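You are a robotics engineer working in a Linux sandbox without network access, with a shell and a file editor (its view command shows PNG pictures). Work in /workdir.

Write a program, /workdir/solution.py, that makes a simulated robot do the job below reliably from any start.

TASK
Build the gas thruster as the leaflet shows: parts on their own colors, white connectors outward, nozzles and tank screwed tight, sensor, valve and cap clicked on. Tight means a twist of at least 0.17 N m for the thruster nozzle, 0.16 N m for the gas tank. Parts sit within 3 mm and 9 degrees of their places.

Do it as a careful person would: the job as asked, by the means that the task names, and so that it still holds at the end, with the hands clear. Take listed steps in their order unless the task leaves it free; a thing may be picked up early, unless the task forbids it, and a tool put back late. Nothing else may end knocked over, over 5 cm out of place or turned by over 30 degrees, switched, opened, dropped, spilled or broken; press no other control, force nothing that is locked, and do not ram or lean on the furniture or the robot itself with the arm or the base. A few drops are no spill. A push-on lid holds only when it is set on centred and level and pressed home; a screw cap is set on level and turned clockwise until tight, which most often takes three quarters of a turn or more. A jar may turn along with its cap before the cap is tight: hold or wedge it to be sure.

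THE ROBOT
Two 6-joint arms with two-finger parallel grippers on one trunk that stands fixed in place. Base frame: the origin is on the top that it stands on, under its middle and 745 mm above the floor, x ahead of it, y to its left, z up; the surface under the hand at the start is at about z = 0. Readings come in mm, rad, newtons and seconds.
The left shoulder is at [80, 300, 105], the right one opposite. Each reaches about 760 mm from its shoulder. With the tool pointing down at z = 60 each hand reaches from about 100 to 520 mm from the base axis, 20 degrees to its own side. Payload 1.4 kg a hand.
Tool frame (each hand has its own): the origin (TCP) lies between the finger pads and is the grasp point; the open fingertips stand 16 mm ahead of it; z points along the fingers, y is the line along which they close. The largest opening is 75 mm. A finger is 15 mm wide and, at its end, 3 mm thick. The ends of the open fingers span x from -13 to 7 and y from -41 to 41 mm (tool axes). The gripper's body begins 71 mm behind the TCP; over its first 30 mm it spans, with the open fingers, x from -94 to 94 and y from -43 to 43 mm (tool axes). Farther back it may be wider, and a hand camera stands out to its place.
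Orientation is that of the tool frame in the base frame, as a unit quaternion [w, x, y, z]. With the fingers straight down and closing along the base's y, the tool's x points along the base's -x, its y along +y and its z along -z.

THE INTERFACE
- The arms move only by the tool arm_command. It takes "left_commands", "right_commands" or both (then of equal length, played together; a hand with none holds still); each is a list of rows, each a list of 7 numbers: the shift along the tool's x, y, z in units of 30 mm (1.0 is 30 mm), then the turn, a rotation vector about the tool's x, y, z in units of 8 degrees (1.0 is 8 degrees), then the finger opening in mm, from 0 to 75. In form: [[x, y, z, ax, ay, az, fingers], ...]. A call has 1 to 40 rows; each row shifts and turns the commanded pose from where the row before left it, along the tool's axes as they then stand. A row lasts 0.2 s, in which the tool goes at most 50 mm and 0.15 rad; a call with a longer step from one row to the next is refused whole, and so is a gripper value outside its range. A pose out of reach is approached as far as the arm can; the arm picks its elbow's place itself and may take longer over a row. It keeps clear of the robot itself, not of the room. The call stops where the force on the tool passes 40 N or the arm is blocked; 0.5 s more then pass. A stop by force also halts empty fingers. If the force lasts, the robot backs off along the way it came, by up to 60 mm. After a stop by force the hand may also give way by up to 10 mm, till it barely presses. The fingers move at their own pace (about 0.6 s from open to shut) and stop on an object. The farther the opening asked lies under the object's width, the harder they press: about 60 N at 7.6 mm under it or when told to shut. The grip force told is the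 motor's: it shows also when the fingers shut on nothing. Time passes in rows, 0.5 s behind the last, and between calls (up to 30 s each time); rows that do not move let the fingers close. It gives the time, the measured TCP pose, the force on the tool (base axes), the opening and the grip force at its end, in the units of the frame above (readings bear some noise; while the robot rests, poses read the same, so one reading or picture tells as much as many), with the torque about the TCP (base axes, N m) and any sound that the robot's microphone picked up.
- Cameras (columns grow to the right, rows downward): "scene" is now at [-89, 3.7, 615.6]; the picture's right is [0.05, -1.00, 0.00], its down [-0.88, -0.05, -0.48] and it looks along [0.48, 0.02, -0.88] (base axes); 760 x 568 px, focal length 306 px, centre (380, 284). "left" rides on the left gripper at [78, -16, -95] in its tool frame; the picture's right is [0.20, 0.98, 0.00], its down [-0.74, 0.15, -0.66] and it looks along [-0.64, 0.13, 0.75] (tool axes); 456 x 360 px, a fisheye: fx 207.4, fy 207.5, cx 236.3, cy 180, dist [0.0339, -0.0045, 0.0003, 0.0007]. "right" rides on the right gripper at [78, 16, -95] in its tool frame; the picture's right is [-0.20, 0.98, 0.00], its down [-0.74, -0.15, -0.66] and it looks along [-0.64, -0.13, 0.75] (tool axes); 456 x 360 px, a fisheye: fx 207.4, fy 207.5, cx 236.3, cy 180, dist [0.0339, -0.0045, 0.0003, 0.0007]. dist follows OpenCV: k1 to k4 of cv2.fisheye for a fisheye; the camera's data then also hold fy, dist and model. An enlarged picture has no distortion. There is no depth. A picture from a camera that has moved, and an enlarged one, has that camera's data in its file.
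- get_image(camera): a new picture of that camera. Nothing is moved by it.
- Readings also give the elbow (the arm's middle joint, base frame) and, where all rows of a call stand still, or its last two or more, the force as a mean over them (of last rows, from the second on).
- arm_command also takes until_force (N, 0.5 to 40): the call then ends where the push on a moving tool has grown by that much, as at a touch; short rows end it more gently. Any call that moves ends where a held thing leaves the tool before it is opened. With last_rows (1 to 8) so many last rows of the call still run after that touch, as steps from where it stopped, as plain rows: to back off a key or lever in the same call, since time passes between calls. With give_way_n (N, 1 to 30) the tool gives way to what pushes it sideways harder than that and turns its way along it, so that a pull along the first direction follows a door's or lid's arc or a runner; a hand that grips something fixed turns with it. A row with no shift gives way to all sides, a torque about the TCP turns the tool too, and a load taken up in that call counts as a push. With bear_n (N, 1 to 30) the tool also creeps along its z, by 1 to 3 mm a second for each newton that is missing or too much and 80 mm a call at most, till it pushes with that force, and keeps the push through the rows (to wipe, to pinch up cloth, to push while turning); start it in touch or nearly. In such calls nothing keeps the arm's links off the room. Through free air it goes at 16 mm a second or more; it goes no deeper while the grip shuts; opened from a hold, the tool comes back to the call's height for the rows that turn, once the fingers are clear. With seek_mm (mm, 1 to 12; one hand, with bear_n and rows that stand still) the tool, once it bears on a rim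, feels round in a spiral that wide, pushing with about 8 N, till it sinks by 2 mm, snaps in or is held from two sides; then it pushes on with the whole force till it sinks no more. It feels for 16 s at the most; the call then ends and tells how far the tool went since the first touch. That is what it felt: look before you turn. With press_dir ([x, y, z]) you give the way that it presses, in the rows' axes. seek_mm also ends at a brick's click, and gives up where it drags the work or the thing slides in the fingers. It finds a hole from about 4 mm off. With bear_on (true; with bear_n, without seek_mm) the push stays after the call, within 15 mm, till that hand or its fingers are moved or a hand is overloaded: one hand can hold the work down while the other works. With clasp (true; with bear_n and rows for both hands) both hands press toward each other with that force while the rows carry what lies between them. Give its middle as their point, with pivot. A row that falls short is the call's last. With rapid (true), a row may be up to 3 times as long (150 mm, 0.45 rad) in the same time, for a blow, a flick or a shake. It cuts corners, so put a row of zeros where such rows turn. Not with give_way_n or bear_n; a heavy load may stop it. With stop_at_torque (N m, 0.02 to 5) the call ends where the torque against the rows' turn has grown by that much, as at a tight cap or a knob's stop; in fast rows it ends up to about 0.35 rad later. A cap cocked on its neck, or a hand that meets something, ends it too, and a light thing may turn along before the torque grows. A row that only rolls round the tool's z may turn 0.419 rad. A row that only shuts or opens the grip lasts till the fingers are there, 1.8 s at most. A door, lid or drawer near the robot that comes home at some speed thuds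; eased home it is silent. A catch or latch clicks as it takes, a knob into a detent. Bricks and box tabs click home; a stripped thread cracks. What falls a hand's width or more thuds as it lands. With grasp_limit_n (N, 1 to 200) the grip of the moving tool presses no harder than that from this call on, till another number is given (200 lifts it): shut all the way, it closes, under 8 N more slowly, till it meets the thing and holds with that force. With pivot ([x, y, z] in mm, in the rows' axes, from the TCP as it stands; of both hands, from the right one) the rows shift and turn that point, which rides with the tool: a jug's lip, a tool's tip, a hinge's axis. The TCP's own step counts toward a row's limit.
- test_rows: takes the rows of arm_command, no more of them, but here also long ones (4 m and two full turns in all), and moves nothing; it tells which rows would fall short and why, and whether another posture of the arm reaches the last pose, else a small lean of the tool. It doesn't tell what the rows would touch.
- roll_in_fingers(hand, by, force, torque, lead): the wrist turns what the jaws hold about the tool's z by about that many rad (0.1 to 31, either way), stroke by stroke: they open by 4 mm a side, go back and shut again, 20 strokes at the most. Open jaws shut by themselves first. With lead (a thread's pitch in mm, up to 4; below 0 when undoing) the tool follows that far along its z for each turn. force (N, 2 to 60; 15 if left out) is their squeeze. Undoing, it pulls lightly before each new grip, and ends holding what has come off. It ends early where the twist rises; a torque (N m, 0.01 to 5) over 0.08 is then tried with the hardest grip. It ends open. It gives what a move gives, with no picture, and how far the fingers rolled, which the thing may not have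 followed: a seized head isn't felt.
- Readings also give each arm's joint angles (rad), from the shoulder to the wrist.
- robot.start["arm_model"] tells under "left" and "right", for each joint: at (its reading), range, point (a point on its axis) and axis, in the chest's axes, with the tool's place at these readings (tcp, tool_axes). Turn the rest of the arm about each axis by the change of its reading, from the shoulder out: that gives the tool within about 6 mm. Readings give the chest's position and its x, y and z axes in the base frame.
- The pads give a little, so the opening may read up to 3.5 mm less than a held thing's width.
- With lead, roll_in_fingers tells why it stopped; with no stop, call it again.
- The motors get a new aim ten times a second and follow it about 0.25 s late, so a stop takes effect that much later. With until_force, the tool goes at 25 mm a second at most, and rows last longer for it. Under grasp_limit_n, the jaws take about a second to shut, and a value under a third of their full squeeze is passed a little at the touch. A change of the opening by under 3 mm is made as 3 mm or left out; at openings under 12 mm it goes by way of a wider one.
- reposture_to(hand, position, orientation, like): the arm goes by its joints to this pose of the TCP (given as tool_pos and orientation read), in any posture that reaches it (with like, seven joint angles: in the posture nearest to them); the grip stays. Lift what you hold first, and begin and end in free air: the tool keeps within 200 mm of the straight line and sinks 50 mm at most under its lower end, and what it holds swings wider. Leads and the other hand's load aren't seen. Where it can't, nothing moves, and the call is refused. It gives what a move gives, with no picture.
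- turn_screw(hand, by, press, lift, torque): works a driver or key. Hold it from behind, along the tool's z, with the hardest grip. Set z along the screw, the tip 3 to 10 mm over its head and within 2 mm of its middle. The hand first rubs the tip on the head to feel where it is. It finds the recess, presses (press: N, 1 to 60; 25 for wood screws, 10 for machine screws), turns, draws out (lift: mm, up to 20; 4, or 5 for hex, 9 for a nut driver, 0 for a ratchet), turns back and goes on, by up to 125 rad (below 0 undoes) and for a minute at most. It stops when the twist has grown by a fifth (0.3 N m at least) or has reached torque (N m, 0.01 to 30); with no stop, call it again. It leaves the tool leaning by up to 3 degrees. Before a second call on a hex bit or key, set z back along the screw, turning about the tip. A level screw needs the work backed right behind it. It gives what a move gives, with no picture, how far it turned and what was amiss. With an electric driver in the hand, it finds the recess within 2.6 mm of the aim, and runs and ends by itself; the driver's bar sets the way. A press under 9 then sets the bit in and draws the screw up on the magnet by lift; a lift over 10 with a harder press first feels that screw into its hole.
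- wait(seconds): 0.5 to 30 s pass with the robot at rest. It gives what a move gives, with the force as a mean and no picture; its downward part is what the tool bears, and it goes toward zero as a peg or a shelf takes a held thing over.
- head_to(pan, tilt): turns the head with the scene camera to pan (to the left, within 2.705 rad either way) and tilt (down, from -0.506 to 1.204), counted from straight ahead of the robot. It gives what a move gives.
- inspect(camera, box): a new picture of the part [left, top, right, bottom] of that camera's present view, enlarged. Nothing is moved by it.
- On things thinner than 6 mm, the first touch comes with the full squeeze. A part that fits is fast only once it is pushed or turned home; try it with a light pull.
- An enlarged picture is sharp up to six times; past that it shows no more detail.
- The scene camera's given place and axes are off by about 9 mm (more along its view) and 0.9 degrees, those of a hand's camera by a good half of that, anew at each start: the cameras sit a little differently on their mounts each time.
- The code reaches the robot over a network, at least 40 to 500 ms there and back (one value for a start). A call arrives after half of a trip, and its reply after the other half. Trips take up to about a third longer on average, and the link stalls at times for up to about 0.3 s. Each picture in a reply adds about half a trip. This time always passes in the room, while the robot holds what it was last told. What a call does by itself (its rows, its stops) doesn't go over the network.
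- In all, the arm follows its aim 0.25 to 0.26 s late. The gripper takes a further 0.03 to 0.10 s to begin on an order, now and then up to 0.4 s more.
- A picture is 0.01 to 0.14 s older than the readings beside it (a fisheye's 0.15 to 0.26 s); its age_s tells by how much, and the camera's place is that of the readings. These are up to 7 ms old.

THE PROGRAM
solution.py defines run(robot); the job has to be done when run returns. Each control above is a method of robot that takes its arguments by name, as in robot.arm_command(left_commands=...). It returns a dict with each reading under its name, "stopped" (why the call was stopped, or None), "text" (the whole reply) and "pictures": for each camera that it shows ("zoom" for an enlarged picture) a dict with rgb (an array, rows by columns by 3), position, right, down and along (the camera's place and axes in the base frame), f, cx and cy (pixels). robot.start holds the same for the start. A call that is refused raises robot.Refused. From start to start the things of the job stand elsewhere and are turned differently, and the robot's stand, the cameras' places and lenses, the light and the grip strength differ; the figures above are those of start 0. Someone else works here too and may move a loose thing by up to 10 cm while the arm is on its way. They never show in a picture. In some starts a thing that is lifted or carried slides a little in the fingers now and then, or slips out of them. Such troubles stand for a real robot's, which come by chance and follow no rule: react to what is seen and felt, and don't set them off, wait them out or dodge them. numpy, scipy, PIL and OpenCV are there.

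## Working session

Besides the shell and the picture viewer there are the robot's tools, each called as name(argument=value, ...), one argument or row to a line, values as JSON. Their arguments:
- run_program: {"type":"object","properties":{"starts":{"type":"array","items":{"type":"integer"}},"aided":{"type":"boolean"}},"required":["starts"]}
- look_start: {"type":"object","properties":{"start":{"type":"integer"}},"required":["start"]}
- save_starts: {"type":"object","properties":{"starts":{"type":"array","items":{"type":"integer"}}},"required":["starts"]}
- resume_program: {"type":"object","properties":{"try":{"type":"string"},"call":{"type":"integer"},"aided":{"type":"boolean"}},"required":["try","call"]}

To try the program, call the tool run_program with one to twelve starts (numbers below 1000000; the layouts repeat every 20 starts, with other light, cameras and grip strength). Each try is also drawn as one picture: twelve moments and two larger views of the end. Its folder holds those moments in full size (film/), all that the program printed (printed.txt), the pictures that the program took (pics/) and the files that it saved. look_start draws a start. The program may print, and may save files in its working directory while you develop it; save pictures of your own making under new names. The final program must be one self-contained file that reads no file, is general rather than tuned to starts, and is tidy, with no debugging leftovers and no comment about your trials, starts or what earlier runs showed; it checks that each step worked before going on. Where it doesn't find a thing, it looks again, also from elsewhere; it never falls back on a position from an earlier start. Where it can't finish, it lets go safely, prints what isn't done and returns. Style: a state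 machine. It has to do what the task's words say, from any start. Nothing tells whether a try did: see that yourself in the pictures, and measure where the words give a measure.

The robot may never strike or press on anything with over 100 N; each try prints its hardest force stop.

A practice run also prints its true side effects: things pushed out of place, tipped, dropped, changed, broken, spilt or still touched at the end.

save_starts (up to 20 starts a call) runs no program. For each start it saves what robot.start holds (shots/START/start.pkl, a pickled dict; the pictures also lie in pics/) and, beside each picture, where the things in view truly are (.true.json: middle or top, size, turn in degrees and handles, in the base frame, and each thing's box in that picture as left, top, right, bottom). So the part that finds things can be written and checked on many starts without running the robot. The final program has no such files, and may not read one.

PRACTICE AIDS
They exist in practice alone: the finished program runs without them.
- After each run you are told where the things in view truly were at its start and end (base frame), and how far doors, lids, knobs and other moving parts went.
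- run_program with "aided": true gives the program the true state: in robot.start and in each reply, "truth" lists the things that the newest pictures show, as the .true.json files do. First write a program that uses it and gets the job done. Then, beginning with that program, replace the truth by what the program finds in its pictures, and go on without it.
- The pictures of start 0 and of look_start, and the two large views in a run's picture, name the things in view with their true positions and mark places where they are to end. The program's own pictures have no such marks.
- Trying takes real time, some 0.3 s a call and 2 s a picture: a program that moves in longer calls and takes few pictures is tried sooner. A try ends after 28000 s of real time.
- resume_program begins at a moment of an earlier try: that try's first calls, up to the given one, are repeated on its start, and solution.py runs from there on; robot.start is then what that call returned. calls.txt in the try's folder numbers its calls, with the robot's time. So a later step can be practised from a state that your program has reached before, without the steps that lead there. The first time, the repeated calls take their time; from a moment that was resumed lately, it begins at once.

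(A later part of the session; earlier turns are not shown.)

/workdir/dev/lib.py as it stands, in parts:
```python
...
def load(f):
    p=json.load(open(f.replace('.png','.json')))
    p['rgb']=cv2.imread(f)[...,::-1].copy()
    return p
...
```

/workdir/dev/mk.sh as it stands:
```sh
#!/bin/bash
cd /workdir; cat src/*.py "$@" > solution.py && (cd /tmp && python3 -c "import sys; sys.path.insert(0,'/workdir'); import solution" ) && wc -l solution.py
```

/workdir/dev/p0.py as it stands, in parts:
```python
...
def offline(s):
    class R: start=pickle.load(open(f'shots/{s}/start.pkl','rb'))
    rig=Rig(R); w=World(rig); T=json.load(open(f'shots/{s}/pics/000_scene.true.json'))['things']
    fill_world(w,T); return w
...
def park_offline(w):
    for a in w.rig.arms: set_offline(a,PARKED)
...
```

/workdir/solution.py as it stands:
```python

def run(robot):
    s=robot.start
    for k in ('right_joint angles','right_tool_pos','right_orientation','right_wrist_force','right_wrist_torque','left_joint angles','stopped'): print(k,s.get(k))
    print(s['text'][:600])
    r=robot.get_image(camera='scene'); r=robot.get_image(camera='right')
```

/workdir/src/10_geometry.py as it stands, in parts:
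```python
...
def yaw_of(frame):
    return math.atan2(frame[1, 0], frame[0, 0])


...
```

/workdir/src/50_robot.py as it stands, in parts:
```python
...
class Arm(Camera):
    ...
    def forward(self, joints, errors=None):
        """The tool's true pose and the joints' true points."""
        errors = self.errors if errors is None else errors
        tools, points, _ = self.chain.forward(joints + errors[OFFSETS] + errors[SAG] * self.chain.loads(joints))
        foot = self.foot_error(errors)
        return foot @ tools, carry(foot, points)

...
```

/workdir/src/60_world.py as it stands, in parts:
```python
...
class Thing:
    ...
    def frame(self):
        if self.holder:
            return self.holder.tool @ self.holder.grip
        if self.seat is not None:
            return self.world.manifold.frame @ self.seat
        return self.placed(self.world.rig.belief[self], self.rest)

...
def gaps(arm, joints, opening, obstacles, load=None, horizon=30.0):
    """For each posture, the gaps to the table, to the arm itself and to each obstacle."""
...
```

```bash
cd /workdir; cat src/87_fitting.py src/90_job.py
```

```text
# ---------------------------------------------------------------- fitting

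CLICK_FORCES = (11, 17, 23, 28, 32)  # N
THREAD = 4 * math.tau  # from the first bite until a nozzle or the tank is tight
FINE_TURN = math.radians(7)
RESISTING, TIGHT = 0.18, 0.31  # N m as it is read, which is with up to 0.11 of the joints' friction


def seated_tool(arm, manifold, seat):
    return manifold @ seat.home @ inverse(arm.grip)


def line_up(world, arm, seat):
    """Hold the load over its seat and look at both; gives the tool's pose with the load at home."""
    for _ in range(3):
        check_load(world, arm)
        target = seated_tool(arm, check(world, arm, world.manifold), seat)
        if arm.distance(shifted(target, seat.entry * UP)) < 6:
            break
        arm.slide(shifted(target, seat.entry * UP), rest=2)
    return target


def wiggle(arm, target, reach):
    """Bear lightly and lead the load to and fro across the target, so that it drops into place."""
    middle = np.array([*-(foot_offset(arm, target) + arm.lead[:3])[:2], -TOUCH - arm.lead[2]])
    corners = [middle, *(middle + reach * heading(reach + 2.42 * index) for index in range(7)), middle]
    points = np.vstack([np.linspace(first, last, 4)[1:] for first, last in zip(corners, corners[1:])])
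    turns = 0.09 * (not arm.load.kind.round) * np.sin(np.linspace(0, 2 * math.tau, len(points)))
    arm.nudge(*[np.array([*point, 0, 0, turn]) for point, turn in zip(points, turns)])


def enter(world, arm, seat):
    """Lower the load onto its stem or stud, or into its bore, as far as it goes freely."""
    target = line_up(world, arm, seat)
    hover = shifted(target, (seat.guide + 3.5) * UP)
    arm.slide(hover, 4.0)
    arm.settle(hover, 0.6, 3)
    height, reach = sink(arm, target, seat.loose - 7, first=8), 7.0
    while height > seat.loose + 2.5:
        if seat.loose and not seat.pitch and reach > 8:
            break
        if reach > 10:
            if height < seat.loose + (4 if seat.kind.round else 8):
                break
            raise Trouble(f"the {seat.kind.name} sticks {height:.0f} mm over its seat")
        wiggle(arm, target, reach)
        if foot_offset(arm, target)[2] < height - 1.3:
            target = shifted(target, foot_offset(arm, target) * (1, 1, 0))
            height, reach = sink(arm, target, seat.loose - 7), 7.0
        else:
            reach += 1.0


def comes_off(arm):
    """Try the load with a light pull; if it follows, it stays lifted."""
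    arm.take_aim()
    tool, joints = arm.tool, arm.joints
    arm.slide(shifted(tool, 6 * UP), 2.0, rest=1)
    if arm.tool[2, 3] > tool[2, 3] + 3:
        return True
    arm.ease_to(joints)
    return False


def click(arm, snaps):
    """Press the load home, harder by degrees, until a snap more is heard or it holds against a pull."""
    joints, foot = arm.joints, arm.load.frame[:3, 3]
    for force in CLICK_FORCES:
        if arm.rig.snaps > snaps or arm.ease_to(joints + arm.yielding(foot, force), rest=2)["stopped"]:
            break
    if arm.rig.snaps == snaps and comes_off(arm):
        raise Trouble(f"the {arm.load.kind.name} does not click")


class Stroke:
    """The tool's way clockwise round the axis of the part that it holds."""

    def __init__(self, arm, hold):
        self.arm, self.part, self.length, self.pitch = arm, arm.load, hold.stroke, hold.seat.pitch
        self.axis, self.start = self.part.frame[:3, 3], shifted(arm.tool, -self.drop)
        self.swept = 0.0

    @property
    def drop(self):
        return -self.pitch * min(self.part.screwed, THREAD) / math.tau * UP

    def postures(self, angle, depth=0.0):
        turns = np.linspace(self.swept, angle, math.ceil(abs(angle - self.swept) / 0.14 + 1e-3) + 1)[1:]
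        return self.arm.trace([pose(self.axis + self.drop - depth * UP) @ upright(0, 0, 0, -turn)
                               @ pose(-self.axis) @ self.start for turn in turns])

    def advance(self, step, depth=0.0, force=0.0):
        """Turn the part on, aiming some mm too deep or bearing down with a force; gives the twist."""
        angle = min(self.swept + step, self.length + 0.5 * FINE_TURN)
        postures = self.postures(angle, depth) + self.arm.yielding(self.axis, force)
        if np.abs(postures[0] - self.arm.aim)[:5].max() > 0.04:
            self.arm.ease_to(self.arm.joints + self.arm.yielding(self.axis, force))
        self.arm.move(postures, rest=2 * (force > 0))
        swept = angle + wrap(-yaw_of(self.arm.tool @ inverse(self.start)) - angle)
        self.part.screwed, self.swept = self.part.screwed + swept - self.swept, swept
        return self.arm.reading("wrist_torque")[2]

    def begin_again(self, hold):
        """Open the fingers, turn back and grip anew."""
        let_go(self.arm, hold.opening)
        self.arm.move(self.postures(0.0))
        self.swept = 0.0
        close_on(self.arm, self.part, hold.grasp)


def screw(arm, hold):
    """Turn the load down its thread: by whole strokes at first, then in steps until it holds fast.

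    Toward the end the hand bears down, so that the manifold does not turn along."""
    arm.take_aim()
    part, stroke, firm = arm.load, Stroke(arm, hold), 0
    force = 3.0 if part.kind is TANK else 9.0
    limit = max(part.screwed, THREAD) + 1.5 * math.tau
    while part.screwed < limit:
        left = THREAD - part.screwed
        if stroke.swept > stroke.length - FINE_TURN:
            stroke.begin_again(hold)
        elif part.screwed < 2:
            stroke.advance(stroke.length, depth=7)
            if part.screwed >= 2 and comes_off(arm):
                raise Trouble(f"the thread of the {part.kind.name} does not take")
        elif left > 1.2 * math.tau:
            stroke.advance(stroke.length, depth=2)
        else:
            twist = stroke.advance(0.7 * FINE_TURN if firm else max(left / 5, FINE_TURN), force=force)
            firm = firm + (1 if twist > TIGHT else 0.1) if twist > RESISTING else 0
            if firm >= 2:
                return
    raise Trouble(f"the {part.kind.name} does not come tight")


# ---------------------------------------------------------------- the job

PATIENCE = 16  # troubles in a row after which the job is given up
SEARCHES = 4  # for the same missing part
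SURE = 0.58  # the merit from which a part counts as found beyond doubt


class Job:
    """The state machine. Each state is a method that does one thing and returns the next state."""

    def __init__(self, robot):
        self.world = World(Rig(robot))
        self.steps = leaflet_steps()  # the seats that are still to be done
        self.leg = None
        self.begun = None  # a part that is on its seat but not yet found to be home, with that seat
        self.fastened = False  # whether that part has been clicked on or tightened
        self.manifold_lost, self.searches = True, 0
        self.trouble, self.troubles = None, 0

    def run(self):
        state = self.find_kit
        while state:
            try:
                state = state()
            except Trouble as trouble:
                print(f"Trouble: {trouble}.")
                self.trouble, self.troubles = trouble, self.troubles + 1
                state = self.recover if self.troubles < PATIENCE else self.give_up

    @property
    def arm(self):
        return self.leg.take.arm

    def find_kit(self):
        """Find the leaflet, which stands in the arms' way, and the manifold."""
        world = self.world
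        for camera in vantages(world, thorough=True):
            if camera is world.rig.head and (world.leaflet or find_leaflet(world)) and find_manifold(world):
                self.manifold_lost = False
                return self.take_stock if world.parts else self.search
        raise Trouble("the manifold is not found" if world.leaflet else "the leaflet is not found")

    def search(self):
        """Look over the table for the parts that are lacking, more thoroughly each time."""
        world, thorough, first = self.world, self.searches > 0, not self.world.parts
        self.searches += 1
        focus = world.misses[-1] if world.misses else world.manifold.centre
        unseen = within_range(world, CELLS)
        if thorough:
            world.tumbled |= world.lacking(SURE)
            world.misses.clear()
        for camera in vantages(world, thorough):
            for _ in sweep(world, camera, unseen.copy() if thorough else unseen, focus):
                if not first and not world.lacking(SURE):
                    break
            if not world.lacking(SURE):
                break
        return self.take_stock

    def take_stock(self):
        """Get the hands clear and turn to what is needed next."""
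        world = self.world
        for arm in world.rig.arms:
            park(world, arm)
        if self.manifold_lost:
            return self.find_kit
        if self.leg and self.arm.load:
            return self.put_back
        self.leg = None
        if not self.steps:
            return self.finish
        return self.search if world.lacking() and self.searches < 2 else self.choose

    def choose(self):
        world = self.world
        seats = [seat for seat in self.steps[0] if any(part.kind is seat.kind for part in world.loose_parts)]
        if not seats and not self.begun:
            return self.search_with_hands if self.searches < SEARCHES else self.give_up
        self.leg = plan_regrip(world, *self.begun) if self.begun else plan_leg(world, seats)
        return self.fetch if self.arm.calibrated else self.learn_arm

    def learn_arm(self):
        calibrate(self.world, self.arm)
        return self.take_stock

    def search_with_hands(self):
        for arm in self.world.rig.arms:
            if not arm.calibrated and np.linalg.norm(self.world.manifold.centre - arm.chain.foot) < 600:
                calibrate(self.world, arm)
                park(self.world, arm)
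        return self.search

    def fetch(self):
        leg, arm = self.leg, self.arm
        take(self.world, leg.part, leg.take)
        leg.part.merit, leg.snaps = 1.0, self.world.rig.snaps
        if self.begun:
            return self.lift_off if comes_off(arm) else self.fasten
        lift(self.world, arm, leg.take.way)
        check_load(self.world, arm)
        return self.carry if leg.leave.seat else self.set_aside

    def set_aside(self):
        self.leg.adopt(self.leg.leave)
        set_down(self.world, self.leg.leave)
        return self.take_stock

    def carry(self):
        seat = self.leg.leave.seat
        self.leg.adopt(self.leg.leave)
        travel(self.world, self.arm, shifted(seated_tool(self.arm, self.world.manifold.frame, seat), seat.entry * UP))
        return self.insert

    def insert(self):
        seat, part = self.leg.leave.seat, self.leg.part
        self.leg.tries, self.leg.snaps = self.leg.tries + 1, self.world.rig.snaps
        enter(self.world, self.arm, seat)
        part.seat, part.screwed = shifted(seat.home, seat.loose * UP), 0.0
        self.begun, self.fastened = (part, seat), False
        return self.fasten

    def fasten(self):
        part, seat = self.begun
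        if seat.pitch:
            screw(self.arm, self.leg.leave)
        elif seat.loose:
            click(self.arm, self.leg.snaps)
        part.seat, self.fastened = seat.home, True
        let_go(self.arm, self.leg.leave.opening)
        self.arm.slide(shifted(self.arm.tool, self.leg.leave.way), rest=2)
        return self.verify

    def verify(self):
        """See whether the part is home, from further viewpoints if it doesn't seem so."""
        (part, seat), sightings = self.begun, 0
        for _ in seat_views(self.world, self.arm):
            seen = check_seat(self.world, self.arm, part, seat)
            if seen is None:
                continue
            part.seat, sightings, off = seen, sightings + 1, difference(seen, seat.home)
            if self.fastened and np.linalg.norm(off[:3]) < 2.2 and np.linalg.norm(off[3:]) < math.radians(7):
                return self.tick_off
            if not self.fastened:
                return self.take_stock
            if sightings == 2:
                break
        self.fastened = False
        if sightings:
            raise Trouble(f"the {part.kind.name} is not home")
        self.begun = None
        raise Lost(part, "is not on its seat")

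    def tick_off(self):
        self.steps[0].remove(self.begun[1])
        self.steps = [step for step in self.steps if step]
        self.begun, self.troubles = None, 0
        return self.take_stock

    def lift_off(self):
        """Take the load up from its seat, to try anew."""
        seat, part = self.leg.leave.seat, self.leg.part
        part.seat, self.begun = None, None
        height = foot_offset(self.arm, seated_tool(self.arm, self.world.manifold.frame, seat))[2]
        self.arm.slide(shifted(self.arm.tool, max(seat.entry - height, 0) * UP), 4.0, rest=2)
        self.world.manifold.loosen(4)
        if self.manifold_lost:
            return self.take_stock
        return self.insert if self.leg.tries < 3 else self.put_back

    def put_back(self):
        """Set the load down on the table, to take it anew."""
        self.world.snags.append(self.leg.leave.tool)
        self.leg.tries = 0
        hold = plan_stop(self.world, self.leg)
        self.leg.adopt(hold)
        set_down(self.world, hold)
        return self.take_stock

    def recover(self):
        """After a trouble: see what the hand holds, and get it clear."""
        world, leg, lost = self.world, self.leg, getattr(self.trouble, "thing", None)
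        self.manifold_lost |= lost is world.manifold
        if leg is None:
            return self.take_stock
        arm = self.arm
        arm.take_aim()
        if lost is leg.part:
            if not self.begun and lost in world.parts:
                world.forget(lost)
                self.searches = 0
            arm.load = None
        if arm.load and self.begun and not comes_off(arm):
            let_go(arm, leg.leave.opening)
        if arm.load:
            return self.lift_off if leg.tries or self.begun else self.take_stock
        world.snags.append(leg.leave.tool if self.begun else leg.take.tool)
        arm.set_fingers(min(max(leg.take.opening, arm.reading("finger_gap") + 6), 75))
        withdraw(arm)
        return self.verify if self.begun and not self.manifold_lost else self.take_stock

    def finish(self):
        print("The thruster is built.")

    def give_up(self):
        """Let go safely, get the hands clear and tell what is left."""
        for arm in self.world.rig.arms:
            if arm.load and not self.begun:
                with contextlib.suppress(Trouble):
                    self.put_back()
            with contextlib.suppress(Trouble):
                let_go(arm, max(arm.opening, min(arm.reading("finger_gap") + 12, 75)))
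                withdraw(arm)
                park(self.world, arm)
        print("Not done:", ", ".join(seat.kind.name for step in self.steps for seat in step))


def run(robot):
    Job(robot).run()
```

```bash
cd /workdir; dev/mk.sh dev/trace.py; ls runs | tail -20; head -60 runs/024_start50/log.txt | cut -c1-220; cat dev/aid.py; cat dev/p0.py; cat dev/lib.py
```

```text
2509 solution.py
022_start26
022_start30
022_start31
022_start32
022_start33
022_start35
022_start36
022_start38
022_start39
023_start42
023_start47
024_start42
024_start43
024_start44
024_start46
024_start50
024_start52
024_start56
024_start58
025_start50
[0 0s] == FIND_KIT
[1 0s] find_leaflet True
[3 0s] find_manifold True s1.00 n434 (array([232.99, 192.82,  20.87]), np.float64(169.0))
[3 0s] == SEARCH
[4 0s]   found scene green coil(91,-78) m0.90 nozzle(250,-6) m0.87 nozzle(216,-94) m0.77 tank(121,21) m0.49
[5 0s]   found scene blue coil(407,254) m1.00 sensor(468,129) m0.92 green coil(353,306) m0.84 nozzle(453,294) m0.81 nozzle(519,246) m0.78 filter(461,372) m0.76 cap(396,136) m0.74
[8 0s]   found scene green coil(91,-78) m0.92 -green coil
[9 0s]   found scene sensor(468,129) m0.93 nozzle(454,294) m0.81 nozzle(520,247) m0.79 blue coil(634,132) m0.78 cap(397,136) m0.76 valve(632,224) m0.70 -sensor -nozzle -nozzle -cap
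[13 0s]   found scene collar(12,-121) m0.87
[14 0s]   found scene nozzle(520,247) m0.79 filter(462,372) m0.79 valve(632,224) m0.71 -filter -nozzle -valve
[35 33s]   found scene filter(462,373) m0.80 -filter
[41 43s]   found scene green coil(353,307) m0.84 -green coil
[46 52s] TROUBLE the right arm fell short
[46 52s] == RECOVER
[46 52s] == TAKE_STOCK
[47 53s]   take_aim moved [-4.15  2.07  0.24 -0.24  0.26 -0.1 ] F [-2.6  1.4 -2. ] Tz -0.03
[48 55s] TROUBLE the right arm fell short
[48 55s] == RECOVER
[48 55s] == TAKE_STOCK
[49 56s]   take_aim moved [-4.26  1.94  0.69  0.12 -0.03 -0.4 ] F [-2.8  0.5 -4.8] Tz -0.01
[50 57s] TROUBLE the right arm fell short
[50 57s] == RECOVER
[50 57s] == TAKE_STOCK
[51 58s]   take_aim moved [-3.64  1.08  1.07 -0.41  0.04 -0.48] F [-3.1  2.5 -4.4] Tz -0.07
[52 60s] TROUBLE the right arm fell short
[52 60s] == RECOVER
[52 60s] == TAKE_STOCK
[53 61s]   take_aim moved [-4.3   0.87  0.52 -0.24  0.17 -0.38] F [-3.2  4.  -2.6] Tz -0.12
[54 62s] TROUBLE the right arm fell short
[54 62s] == RECOVER
[54 62s] == TAKE_STOCK
[55 63s]   take_aim moved [-4.52  1.1   0.38 -0.23  0.37 -0.37] F [-2.9  3.7 -2.6] Tz -0.16
[56 65s] TROUBLE the right arm fell short
[56 65s] == RECOVER
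[56 65s] == TAKE_STOCK
[57 66s]   take_aim moved [-4.57  0.94  0.23 -0.18  0.47 -0.54] F [-2.   2.9 -4.4] Tz -0.12
[58 67s] TROUBLE the right arm fell short
[58 67s] == RECOVER
[58 67s] == TAKE_STOCK
[59 68s]   take_aim moved [-5.09  1.57  0.15  0.13  0.65 -0.35] F [-2.8  6.6 -4.4] Tz -0.18
[60 70s] TROUBLE the right arm fell short
[60 70s] == RECOVER
[60 70s] == TAKE_STOCK
[61 70s]   take_aim moved [-5.02  1.51 -0.62 -0.16  0.62 -0.49] F [-1.6  1.9 -2. ] Tz -0.06
[62 72s] TROUBLE the right arm fell short
[62 72s] == RECOVER
[62 72s] == TAKE_STOCK
[63 73s]   take_aim moved [-4.45  1.69  0.16  0.01  0.5  -0.52] F [-0.9  0.1  2.8] Tz -0.02
[64 74s] TROUBLE the right arm fell short
[64 74s] == RECOVER
[64 74s] == TAKE_STOCK
[65 75s]   take_aim moved [-4.61  0.67  0.26 -0.15  0.46 -0.56] F [-2.3  3.2 -2.8] Tz -0.14
[66 77s] TROUBLE the right arm fell short
[66 77s] == RECOVER
[66 77s] == TAKE_STOCK
[67 78s]   take_aim moved [-4.57  1.05  0.31 -0.19  0.55 -0.53] F [-1.6  1.7 -0.6] Tz -0.04
[68 79s] TROUBLE the right arm fell short
[68 79s] == RECOVER
[68 79s] == TAKE_STOCK
[69 80s]   take_aim moved [-3.71  0.99  0.72 -0.16  0.15 -0.7 ] F [-2.4  1.3 -1.6] Tz -0.11

# ======== dev only
np.set_printoptions(precision=2,suppress=True,linewidth=170)
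TRUE={'thruster manifold':MANIFOLD,'blue valve coil':BLUE_COIL,'green valve coil':GREEN_COIL,'bronze filter':FILTER,'heater collar':COLLAR,'thruster nozzle':NOZZLE,'gas tank':TANK,'pressure sensor':SENSOR,'relief valve':VALVE,'fill port cap':CAP}
def true_frame(t):
    a=np.radians(t['yaw']); c=np.array(t['centre'],float)
    if 'coil' in t['name']: c=c-4.5*heading(a)
    return upright(c[0],c[1],t['foot_top_z'][0],a)
def fill_world(world,truth):
    for t in truth:
        if t['name'] in TRUE:
            th=Thing(world,TRUE[t['name']],true_frame(t),1.0)
            if th.kind is MANIFOLD: world.manifold=th
            else: world.parts.append(th); world.seen.append(th.centre)
        if t['name']=='leaflet' and t['size'][0]>400 and abs(t['centre'][1])<500 and t['centre'][0]>300:
            a=np.radians(t['yaw']+90); F=upright(*(np.array(t['centre'])-96.5*heading(a))[:2],0,a)
            world.leaflet=Thing(world,LEAFLET,F,1.0)
    world.bare[:]=True; world.bare[0]=False
exec(open('/workdir/dev/lib.py').read()); exec(open('/workdir/dev/aid.py').read())
import time
def offline(s):
    class R: start=pickle.load(open(f'shots/{s}/start.pkl','rb'))
    rig=Rig(R); w=World(rig); T=json.load(open(f'shots/{s}/pics/000_scene.true.json'))['things']
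    fill_world(w,T); return w
def set_offline(a,q):
    T=a.chain.forward(q)[0]; x,y,z,ww=Rotation.from_matrix(T[:3,:3]).as_quat()
    a.rig.readings={**a.rig.readings,a.name+'_tool_pos':T[:3,3],a.name+'_orientation':[ww,x,y,z],a.name+'_joint angles':np.insert(q,2,0)}
def park_offline(w):
    for a in w.rig.arms: set_offline(a,PARKED)
def hs(h): return f'{h.arm.name[0]}{h.grasp.tilt}'+('x' if h.grasp.across else '')+('s' if h.grasp.slant else '')+('t' if h.grasp.depth!=PADS else '')+(f'/{np.degrees(h.stroke):.0f}' if h.stroke else '')
def simulate(w,steps):
    out=[]
    for step in steps:
        n=0
        while step:
            for k in {x.kind for x in step}:
                if not any(p.kind is k and p.seat is None for p in w.parts): step[:]=[x for x in step if x.kind is not k]; out.append('absent '+k.name)
            if not step: break
            try: leg=plan_leg(w,step)
            except Trouble as e: out.append('NONE:'+step[0].kind.name); step.pop(0); continue
            out.append(f'{leg.part.kind.name[:2]}:{hs(leg.take)}'+('' if leg.leave.seat else '>'+('LIE' if leg.leave.place[2,2]<.7 else 'SET'))+(f'/{np.degrees(leg.leave.stroke):.0f}' if leg.leave.stroke else '')+f'({leg.cost:.0f})')
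            if leg.leave.seat: leg.part.seat=leg.leave.seat.home; step.remove(leg.leave.seat); n=0
            else:
                leg.part.put(leg.leave.place,1); n+=1
                if n>4: out.append('LOOP'); step.pop(0); n=0
    return out
if __name__=='__main__':
  for s in map(int,sys.argv[1:]):
    w=offline(s); park_offline(w); t=time.time()
    out=simulate(w,leaflet_steps()); print(s,'%.0fs'%(time.time()-t),*out,flush=True)
import glob,sys,json,pickle,os
for _f in sorted(glob.glob('/workdir/src/*.py')): exec(compile(open(_f).read(),_f,'exec'))
np.set_printoptions(precision=2,suppress=True,linewidth=170)
def load(f):
    p=json.load(open(f.replace('.png','.json')))
    p['rgb']=cv2.imread(f)[...,::-1].copy()
    return p
def overlay(pic,items,S=2,blockers=()):
    im=cv2.resize(np.clip(pic.rgb,0,255).astype(np.uint8),None,fx=S,fy=S,interpolation=cv2.INTER_CUBIC)
    for shape,frame in items:
        P,N,C,u,st=pic.trace(shape,frame,blockers)
        if len(u)==0: continue
        off,s=find_edges(pic,u,unit(st),C,3)
        for a,o,k in zip(u,off,s):
            cv2.circle(im,tuple(np.int32(a*S)),1,(255,0,255) if abs(o)<1.2 and k>.015 else (0,255,255),-1)
    return im
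def sheet(ims,cols,size=None,out='/workdir/pics/a.png',labels=None):
    size=size or max(ims[0].shape[:2]); rows=(len(ims)+cols-1)//cols
    h=max(int(im.shape[0]*size/max(im.shape[:2])) for im in ims)
    W=np.zeros((rows*h,cols*size,3),np.uint8)
    for k,im in enumerate(ims):
        s=size/max(im.shape[:2]); im=cv2.resize(im,(int(im.shape[1]*s),int(im.shape[0]*s)),interpolation=cv2.INTER_AREA)
        if labels: cv2.putText(im,str(labels[k]),(3,14),0,.5,(255,255,0),1)
        W[(k//cols)*h:,(k%cols)*size:][:im.shape[0],:im.shape[1]]=im
    cv2.imwrite(out,W[...,::-1])
```

```bash
cd /workdir; cat dev/s4.py; cat dev/mont.py; cat dev/q.py; ls runs/024_start50 | head -30; ls runs/024_start50/pics | head; ls runs/024_start50/film; cat runs/024_start50/calls.txt | head -60 | cut -c1-150
```

```text
exec(open('/workdir/dev/lib.py').read()); exec(open('/workdir/dev/aid.py').read())
import time
def set_offline(a,q):
    T=a.chain.forward(q)[0]; x,y,z,ww=Rotation.from_matrix(T[:3,:3]).as_quat()
    a.rig.readings={**a.rig.readings,a.name+'_tool_pos':T[:3,3],a.name+'_orientation':[ww,x,y,z],a.name+'_joint angles':np.insert(q,2,0)}
class Fake:
    """Replays recorded tiles as a mosaic."""
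    class Refused(Exception): pass
    def __init__(s,R): s.R=R; s.start=R['start']; s.n=0
    def use(s,v):
        s.v=s.R['views'][v]; W=s.v['whole']['pictures']['scene']; s.big=cv2.resize(np.uint8(W['rgb']),None,fx=4,fy=4,interpolation=cv2.INTER_CUBIC)
        for t in s.v['tiles']:
            z=t['pictures']['zoom']; x=int(round(W['cx']*4-z['cx'])); y=int(round(W['cy']*4-z['cy'])); s.big[y:y+568,x:x+760]=z['rgb']
    def get_image(s,camera): return s.v['whole']
    def inspect(s,camera,box):
        s.n+=1; W=s.v['whole']['pictures']['scene']; k=760/(box[2]-box[0]); h=int(round((box[3]-box[1])*k))
        im=cv2.resize(s.big[box[1]*4:box[3]*4,box[0]*4:box[2]*4],(760,h),interpolation=cv2.INTER_CUBIC)
        return {'pictures':{'zoom':{**W,'rgb':im,'f':W['f']*k,'cx':(W['cx']-box[0])*k,'cy':(W['cy']-box[1])*k}}}
ims=[]
for d in sorted(glob.glob('runs/022_*'))[int(sys.argv[1])::2]:
    R=pickle.load(open(d+'/rec.pkl','rb')); F=Fake(R); w=World(Rig(F)); t0=time.time()
    T=[t for t in {(t['name'],tuple(t['centre'])):t for t in R['start']['truth']+[t for v in R['views'] for t in v['whole']['truth']]}.values() if t['name'] in TRUE]
    M=true_frame([t for t in T if t['name']=='thruster manifold'][0]); side=w.rig.arms[0 if M[1,3]>0 else 1]; ns=[]
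    for v,sw in enumerate((0,1.5)):
        F.use(v)
        for a in w.rig.arms:
            q=PARKED.copy(); q[0]=np.sign(a.chain.foot[1])*a.chain.axes[0,2]*(sw if a is side else 0); set_offline(a,q)
        if not w.leaflet: find_leaflet(w)
        if not w.manifold:
            if not find_manifold(w): print('no manifold',v); continue
            unseen=within_range(w,CELLS)
        n=F.n
        for _ in sweep(w,w.rig.head,unseen,w.manifold.centre): pass
        ns.append(F.n-n)
        if v==0:
            p=w.rig.head.whole(); im=np.uint8(p.rgb).copy(); u=p.project(CELLS); rng=within_range(w,CELLS)
            for i in np.flatnonzero(rng&p.shows(u)): cv2.circle(im,tuple(np.int32(u[i])),1,(255,0,0) if unseen[i] else (0,255,0) if w.bare[i] else (255,255,0),-1)
            ims.append(im)
    C=M@inverse(w.manifold.frame)
    err=[]; left=list(w.parts)
    for t in T:
        k=TRUE[t['name']]
        if k is MANIFOLD: continue
        c=min([p for p in left if p.kind is k],key=lambda p:np.linalg.norm((C@p.frame-true_frame(t))[:2,3]),default=None)
        e=c and difference(C@c.frame,true_frame(t))
        if c is None or np.linalg.norm(e[:2])>35: print('   MISSED',t['name'],t['centre']); continue
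        left.remove(c); err.append((np.linalg.norm(e[:2]),0 if k.round else abs(np.degrees(e[5])),c.merit))
    err=np.array(err); print(d[-2:],'tiles',ns,'%.0fs'%(time.time()-t0),'man',np.linalg.norm((M-w.manifold.frame)[:2,3]).round(),'maxerr',err.max(0)[:2],'merits',np.sort(err[:,2])[:3],'EXTRA',[(p.kind.name,p.centre.round(),round(p.merit,2)) for p in left],flush=True)
sheet(ims,3,660,out='/workdir/pics/a%s.png'%sys.argv[1])
import sys,glob
from PIL import Image, ImageDraw
def mont(fs,out,cols=4,size=456):
    rows=(len(fs)+cols-1)//cols
    W=Image.new('RGB',(size*cols,size*rows))
    for k,f in enumerate(fs):
        im=Image.open(f).convert('RGB'); s=size/max(im.size); im=im.resize((int(im.width*s),int(im.height*s)),Image.LANCZOS)
        ImageDraw.Draw(im).text((3,3),'/'.join(f.split('/')[-1:]),fill=(255,0,255))
        W.paste(im,((k%cols)*size,(k//cols)*size))
    W.save(out)
if __name__=='__main__':
    mont(sys.argv[3:],'/workdir/pics/a.png',int(sys.argv[1]),int(sys.argv[2]))

def run(robot):
    s=robot.start
    for k in ('right_joint angles','right_tool_pos','right_orientation','right_wrist_force','right_wrist_torque','left_joint angles','stopped'): print(k,s.get(k))
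    print(s['text'][:600])
    r=robot.get_image(camera='scene'); r=robot.get_image(camera='right')
calls.txt
film
film.png
log.txt
o_0001.jpg
o_0003.jpg
pics
printed.txt
solution.py
t_0001.json
t_0002.json
t_0003.json
t_0004.json
t_0005.json
t_0006.json
t_0007.json
t_0008.json
t_0009.json
t_0010.json
t_0011.json
t_0012.json
t_0013.json
t_0014.json
t_0015.json
t_0016.json
t_0017.json
t_0018.json
t_0019.json
t_0020.json
t_0021.json
000_left.json
000_left.png
000_right.json
000_right.png
000_scene.json
000_scene.png
001_scene.json
001_scene.png
002_scene.json
002_scene.png
00_0s.png
01_2s.png
02_8s.png
03_19s.png
04_33s.png
05_39s.png
06_53s.png
07_58s.png
08_70s.png
09_83s.png
10_89s.png
11_94s.png
1 0.1 s get_image
2 1.6 s get_image
3 1.9 s inspect
4 2.2 s inspect
5 3.4 s inspect
6 4.5 s inspect
7 4.8 s inspect
8 5.3 s inspect
9 6.4 s inspect
10 7.9 s inspect
11 8.1 s inspect
12 8.5 s inspect
13 8.8 s inspect
14 9.2 s inspect
15 10.0 s inspect
16 13.8 s inspect
17 14.2 s inspect
18 14.5 s inspect
19 18.7 s inspect
20 19.3 s inspect
21 19.5 s inspect
22 20.4 s inspect
23 20.6 s inspect
24 20.8 s inspect
25 21.8 s reposture_to
26 23.8 s arm_command
27 24.6 s reposture_to
28 26.6 s arm_command
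29 26.8 s inspect
30 27.0 s inspect
31 27.5 s inspect
32 28.3 s inspect
33 29.4 s reposture_to
34 33.0 s arm_command
35 33.2 s inspect
36 33.9 s inspect
37 34.8 s reposture_to
38 39.2 s arm_command
39 40.0 s reposture_to
40 42.8 s arm_command
41 43.0 s inspect
42 43.5 s inspect
43 44.5 s reposture_to
44 47.7 s arm_command
45 48.6 s reposture_to
46 52.5 s arm_command
47 53.4 s reposture_to
48 55.0 s arm_command
49 55.8 s reposture_to
50 57.4 s arm_command
51 58.2 s reposture_to
52 59.8 s arm_command
53 60.6 s reposture_to
54 62.2 s arm_command
55 63.2 s reposture_to
56 64.8 s arm_command
57 65.6 s reposture_to
58 67.2 s arm_command
59 68.0 s reposture_to
60 69.6 s arm_command
```

View /workdir/runs/024_start50/film/06_53s.png

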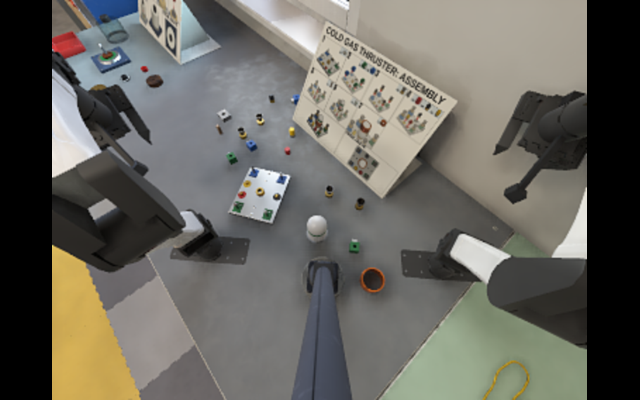

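```bash
cd /workdir; cat > dev/pk.py <<'EOF'
exec(open('/workdir/dev/p0.py').read().split("if __name__")[0])
for s in range(20):
    w=offline(s); park_offline(w); out=[]
    for a in w.rig.arms:
        outward=np.sign(a.chain.foot[1])*a.chain.axes[0,2]
        q=np.tile(PARKED,(7,1)); q[:,0]=outward*np.array([-.6,-.3,0,.4,.7,1.1,1.5])
        b=[x.at(w.leaflet.frame) for x in LEAFLET.bulks]
        g=gaps(a,q,75,b,horizon=99); out.append(g[:,2:].min(1).round().astype(int))
        q0=a.chain.zero[None]; 
    print(s,w.leaflet.frame[:2,3].round(),np.degrees(yaw_of(w.leaflet.frame)).round(),*out)
a=w.rig.arms[0]; print(a.forward(PARKED)); print(a.chain.range)
EOF
python3 dev/pk.py
```

```text
0 [524.  99.] 1.0 [99 99 99 99 99 99 99] [99 99 99 99 99 99 99]Traceback (most recent call last):
  File "/workdir/dev/pk.py", line 7, in <module>
    b=[x.at(w.leaflet.frame) for x in LEAFLET.bulks]
            ^^^^^^^^^^^^^^^
AttributeError: 'NoneType' object has no attribute 'frame'
```

```bash
cd /workdir; python3 - <<'EOF'
import json
for s in range(20):
    T=json.load(open(f'shots/{s}/pics/000_scene.true.json'))['things']
    print(s,[(t['name'],[round(c) for c in t['centre']],round(t['yaw']),[round(c) for c in t['size']]) for t in T if 'leaf' in t['name']], [[round(c) for c in t['centre']] for t in T if 'manifold' in t['name']])
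EOF
```

```text
0 [('leaflet', [620, 101, 133], -89, [420, 193, 265])] [[353, 74, 24]]
1 [] [[408, -250, 24]]
2 [('leaflet', [629, 170, 133], -90, [420, 193, 265])] [[204, 79, 24]]
3 [('leaflet', [464, 580, 133], -90, [420, 193, 265])] [[278, -404, 24]]
4 [('leaflet', [610, -10, 133], -44, [420, 193, 265])] [[280, -336, 24]]
5 [('leaflet', [549, 61, 133], -45, [420, 193, 265])] [[216, -169, 24]]
6 [('leaflet', [579, 103, 133], -89, [420, 193, 265])] [[178, 125, 24]]
7 [('leaflet', [629, 170, 133], -90, [420, 193, 265])] [[400, 210, 24]]
8 [('leaflet', [602, -6, 133], -46, [420, 193, 265])] [[302, -285, 24]]
9 [('leaflet', [549, 58, 133], -46, [420, 193, 265])] [[386, -145, 24]]
10 [('leaflet', [458, -77, 133], -134, [420, 193, 265])] [[228, 195, 24]]
11 [('leaflet', [549, 59, 133], -45, [420, 193, 265])] [[332, -96, 24]]
12 [('leaflet', [547, 98, 133], -86, [420, 193, 265])] [[330, 107, 24]]
13 [('leaflet', [563, 26, 133], -43, [420, 193, 265])] [[481, -216, 24]]
14 [('leaflet', [551, 40, 133], -49, [420, 193, 265])] [[344, -141, 24]]
15 [('leaflet', [578, 32, 133], -45, [420, 193, 265])] [[297, -315, 24]]
16 [('leaflet', [607, -1, 133], -45, [420, 193, 265])] [[384, -116, 24]]
17 [('leaflet', [607, -1, 133], -45, [420, 193, 265])] [[435, -131, 24]]
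18 [('leaflet', [607, -1, 133], -45, [420, 193, 265])] [[495, -248, 24]]
19 [('leaflet', [595, 5, 133], -45, [420, 193, 265])] [[432, -321, 24]]
```

```bash
cd /workdir; sed -i 's/    w=offline(s); park_offline(w); out=\[\]/    w=offline(s); park_offline(w); out=[]\n    if not w.leaflet: continue/' dev/pk.py; sed -i 's/out.append(g\[:,2:\].min(1).round().astype(int))/out+=[g[:,2].round().astype(int),g[:,3].round().astype(int)]/' dev/pk.py; python3 dev/pk.py; cat dev/s6.py
```

```text
0 [524.  99.] 1.0 [99 99 99 99 99 99 99] [99 99 99 99 99 99 99] [99 99 99 99 99 99 99] [99 99 99 99 99 99 99]
2 [532. 170.] 0.0 [99 99 99 99 99 99 99] [99 99 99 99 99 99 99] [99 99 99 99 99 99 99] [99 99 99 99 99 99 99]
4 [543. -79.] 46.0 [99 99 99 99 99 99 99] [ 99  90  37  -3 -13  -9  23] [99 99 99 99 99 99 99] [99 99 99 99 99 99 99]
5 [481.  -7.] 45.0 [91 78 75 99 99 99 99] [99 99 52 13  4  9 43] [99 99 99 99 99 99 99] [99 99 99 99 99 99 99]
6 [483. 101.] 1.0 [99 99 99 99 99 99 99] [99 99 99 99 99 99 99] [99 99 99 99 99 99 99] [99 99 99 99 99 99 99]
7 [532. 170.] 0.0 [99 99 99 99 99 99 99] [99 99 99 99 99 99 99] [99 99 99 99 99 99 99] [99 99 99 99 99 99 99]
8 [533. -73.] 44.0 [99 99 99 99 99 99 99] [99 99 50 13  5 10 45] [99 99 99 99 99 99 99] [99 99 99 99 99 99 99]
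9 [480.  -9.] 44.0 [93 81 78 99 99 99 99] [99 99 57 19 11 17 52] [99 99 99 99 99 99 99] [99 99 99 99 99 99 99]
10 [389. -10.] -44.0 [99 99 99 99 99 99 99] [99 99 99 99 99 99 99] [21 -1 -6 58 99 99 99] [ 99  56   4 -32 -40 -35   0]
11 [481.  -9.] 45.0 [90 78 75 99 99 99 99] [99 99 51 12  3  8 41] [99 99 99 99 99 99 99] [99 99 99 99 99 99 99]
12 [451.  91.] 4.0 [99 99 99 99 99 99 99] [99 99 99 99 99 99 99] [99 99 99 99 99 99 99] [99 99 99 99 99 99 99]
13 [497. -45.] 47.0 [96 96 97 99 99 99 99] [ 99  78  24 -18 -29 -25   4] [99 99 99 99 99 99 99] [99 99 99 99 99 99 99]
14 [478. -23.] 41.0 [99 94 91 99 99 99 99] [99 99 66 32 28 36 75] [99 99 99 99 99 99 99] [99 99 99 99 99 99 99]
15 [510. -36.] 45.0 [99 99 99 99 99 99 99] [99 99 52 13  4  9 42] [99 99 99 99 99 99 99] [99 99 99 99 99 99 99]
16 [539. -69.] 45.0 [99 99 99 99 99 99 99] [99 99 49 10  1  6 40] [99 99 99 99 99 99 99] [99 99 99 99 99 99 99]
17 [539. -69.] 45.0 [99 99 99 99 99 99 99] [99 99 50 10  1  6 40] [99 99 99 99 99 99 99] [99 99 99 99 99 99 99]
18 [539. -69.] 45.0 [99 99 99 99 99 99 99] [99 99 50 10  1  6 40] [99 99 99 99 99 99 99] [99 99 99 99 99 99 99]
19 [527. -63.] 45.0 [99 99 99 99 99 99 99] [99 97 45  6 -2  2 36] [99 99 99 99 99 99 99] [99 99 99 99 99 99 99]
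(array([[ -0.91,  -0.  ,   0.41, 278.31],
       [ -0.  ,   1.  ,   0.  , 299.91],
       [ -0.41,   0.  ,  -0.91, 186.4 ],
       [  0.  ,   0.  ,   0.  ,   1.  ]]), array([[ 60.1 , 299.9 ,  64.3 ],
       [ 80.1 , 299.88, 105.2 ],
       [-22.15, 299.87, 348.59],
       [218.76, 299.86, 423.27],
       [285.4 , 299.91, 372.3 ],
       [263.97, 299.92, 323.85]]))
[[-2.58  3.02]
 [-1.54  2.06]
 [ 0.3   3.05]
 [-1.54  1.54]
 [ 0.03  3.11]
 [-2.06  2.06]]
exec(open('/workdir/dev/s4.py').read().split('ims=[]')[0])
def leaf_true(T):
    for t in T:
        if t['name']=='leaflet' and t['size'][0]>400 and abs(t['centre'][1])<500 and t['centre'][0]>300:
            a=np.radians(t['yaw']+90); return upright(*(np.array(t['centre'])-96.5*heading(a))[:2],0,a)
_bp=best_places
def best_places(*a):
    r=_bp(*a); best_places.r=r; return r
cases=[(s,pickle.load(open(f'shots/{s}/start.pkl','rb')),s) for s in range(20)]
for d in sorted(glob.glob('runs/02[23]_*')):
    s=int(d.split('start')[1]); S=dict(pickle.load(open(f'shots/{s%20}/start.pkl','rb'))); S['pictures']={**S['pictures'],'scene':load(d+'/pics/000_scene.png')}; cases.append((s,S,s%20))
for s,S,l in cases[int(sys.argv[1])::2]:
    class R: start=S
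    w=World(Rig(R)); p=w.rig.head.develop(S['pictures']['scene']); L=leaf_true(json.load(open(f'shots/{l}/pics/000_scene.true.json'))['things']); t=time.time()
    f=guess_leaflet(p,w.blockers(w.rig.head)); r=best_places.r
    wrong=[round(float(a),2) for a,F in r if np.linalg.norm((F-r[0][1])[:2,3])>60]
    print(s,'%.2f'%r[0][0],wrong[:1],f and L is not None and difference(f.frame,L)[[0,1,5]]*(1,1,57.3),'%.1fs'%(time.time()-t))
```

```bash
cd /workdir; python3 dev/mont.py 3 640 shots/1/pics/000_scene.png shots/3/pics/000_scene.png shots/10/pics/000_scene.png shots/13/pics/000_scene.png shots/18/pics/000_scene.png shots/5/pics/000_scene.png
```

```text
(no output)
```

View /workdir/pics/a.png

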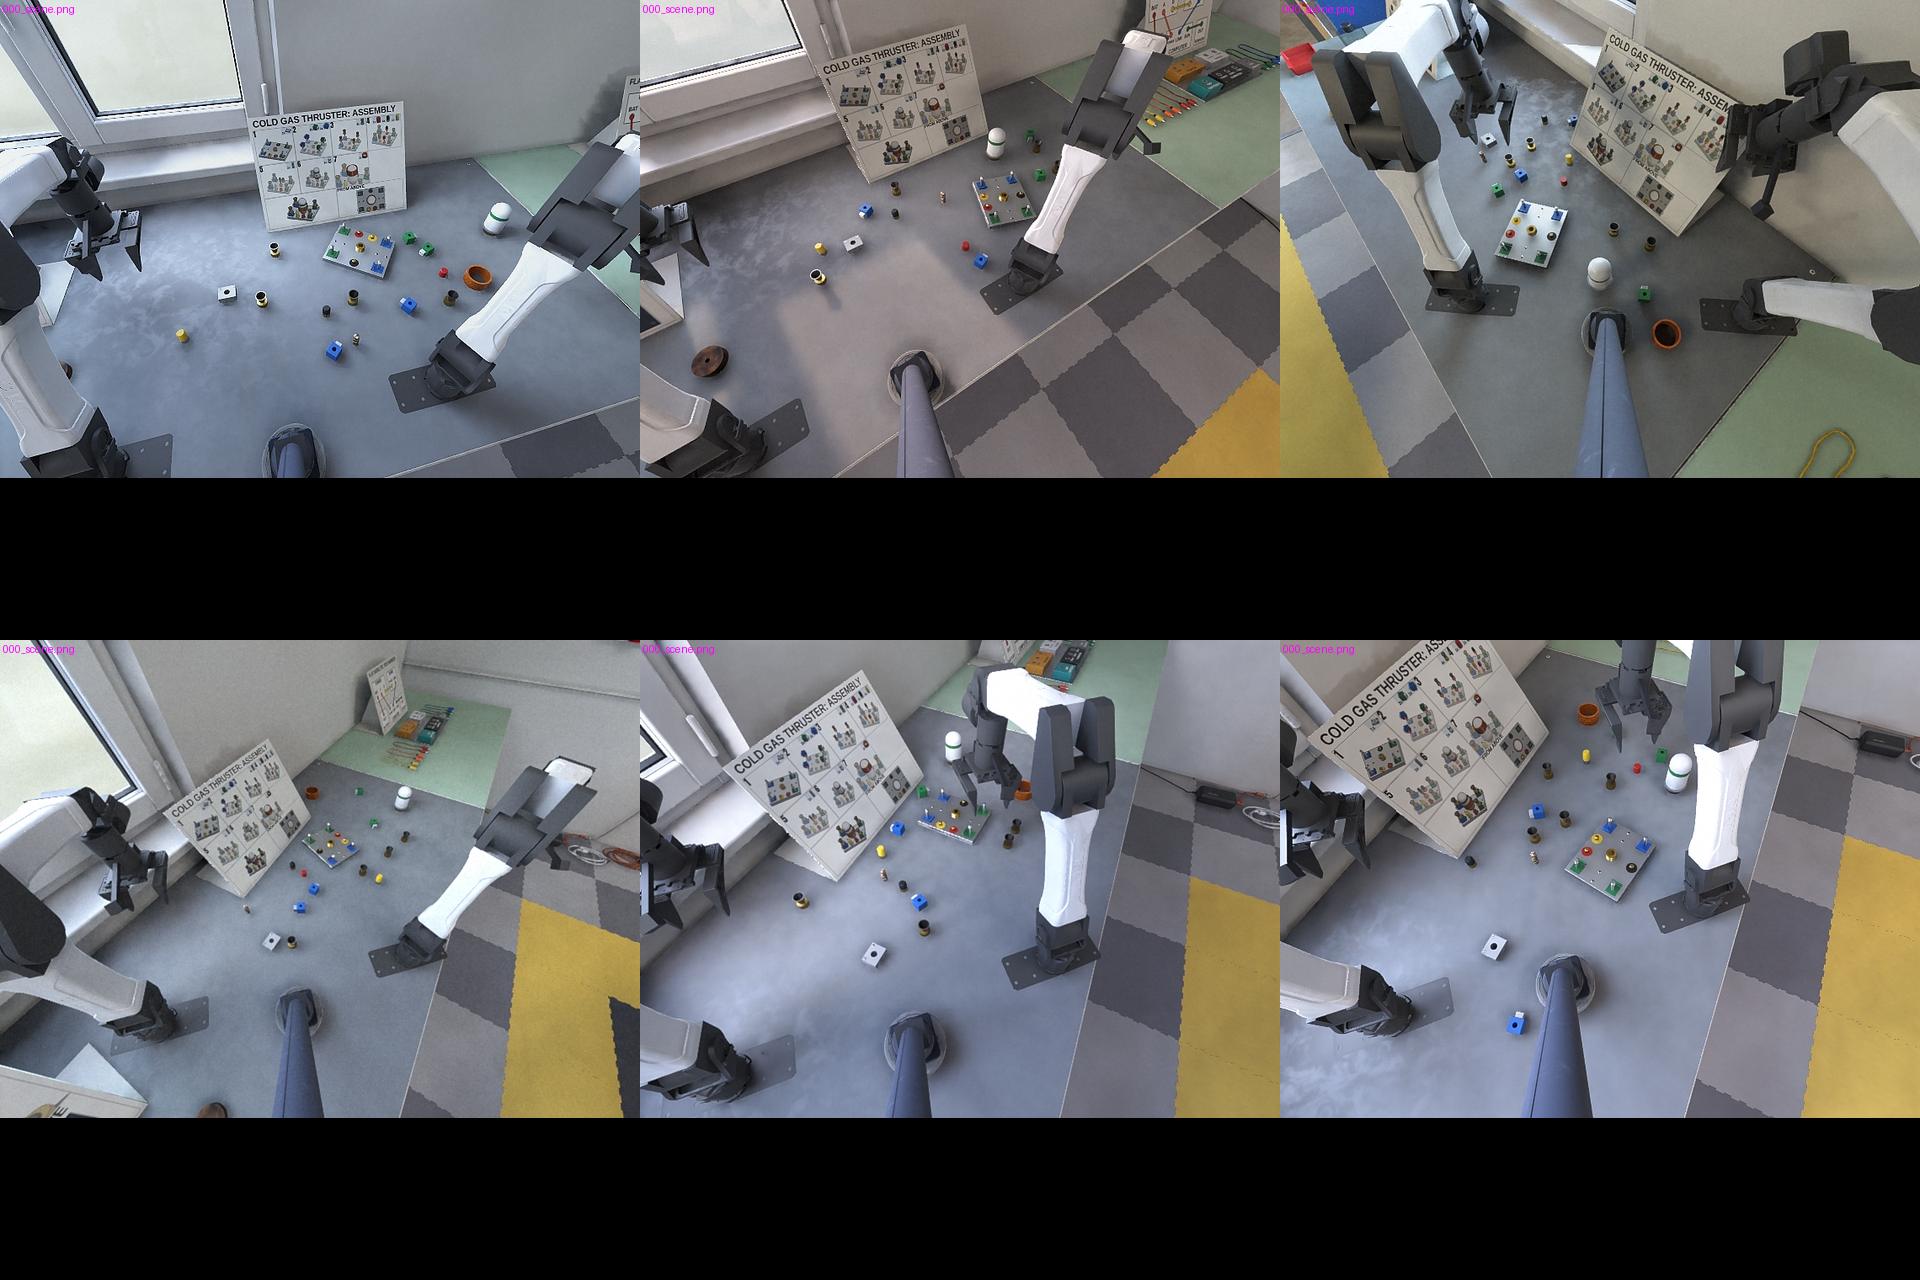

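```bash
cd /workdir; cat > dev/pk.py <<'EOF'
exec(open('/workdir/dev/p0.py').read().split("if __name__")[0])
W=[offline(s) for s in (10,13,4,5)]
for P in [(-.4,1.9,1.2),(-.6,2.05,1.25),(-.7,2.1,1.3),(-.8,2.2,1.3),(-.8,2.1,1.4),(-.9,2.2,1.4),(-.9,2.3,1.3),(-1,2.3,1.45),(-1.1,2.4,1.45)]:
  for roll in (0,):
    out=[]
    for w in W:
        a=w.rig.arms[int(w is W[0])]
        outward=np.sign(a.chain.foot[1])*a.chain.axes[0,2]
        q=np.tile([0,*P,math.pi/2,roll],(7,1)); q[:,0]=outward*np.array([-.6,-.3,0,.4,.7,1.1,1.5])
        b=[x.at(w.leaflet.frame) for x in LEAFLET.bulks]+w.fixtures
        g=gaps(a,q,75,b,horizon=99); out+=[g[:,2:].min(1).round().astype(int)]
    T,pts=a.forward(q[2])
    print(P,roll,'self',g[:,1].min().round(),'tool',T[[0,2],3].round(),'elbow',pts[2,[0,2]].round(),'wrist',pts[3,[0,2]].round(),*out[:2])
EOF
python3 dev/pk.py
```

```text
(-0.4, 1.9, 1.2) 0 self 55 tool [278. 186.] elbow [-22. 348.] wrist [219. 423.] [ 21  -1  -6 -32 -40 -35   0] [ 96  78  24 -18 -29 -25   4]
(-0.6, 2.05, 1.25) 0 self 28 tool [228. 173.] elbow [-69. 323.] wrist [168. 410.] [43 36 33 14  9 12 37] [99 99 58 27 20 22 44]
(-0.7, 2.1, 1.3) 0 self 16 tool [202. 169.] elbow [-90. 307.] wrist [142. 406.] [58 60 56 38 35 37 56] [99 99 76 51 46 47 64]
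(-0.8, 2.2, 1.3) 0 self -1 tool [183. 151.] elbow [-110.  289.] wrist [122. 388.] [68 75 69 56 54 55 71] [99 99 89 69 65 66 79]
(-0.8, 2.1, 1.4) 0 self 12 tool [172. 174.] elbow [-110.  289.] wrist [111. 410.] [85 91 81 66 65 65 79] [99 99 96 79 76 76 87]
(-0.9, 2.2, 1.4) 0 self -3 tool [154. 154.] elbow [-127.  269.] wrist [ 94. 391.] [95 99 94 83 83 72 92] [99 99 99 95 94 72 99]
(-0.9, 2.3, 1.3) 0 self -18 tool [165. 131.] elbow [-127.  269.] wrist [105. 368.] [80 88 80 72 72 72 84] [99 99 99 85 83 72 92]
(-1, 2.3, 1.45) 0 self -17 tool [127. 130.] elbow [-142.  247.] wrist [ 78. 369.] [99 99 99 99 93 57 91] [99 99 99 99 93 56 91]
(-1.1, 2.4, 1.45) 0 self -40 tool [114. 107.] elbow [-156.  224.] wrist [ 65. 346.] [99 99 99 99 85 43 83] [99 99 99 99 85 43 83]
```

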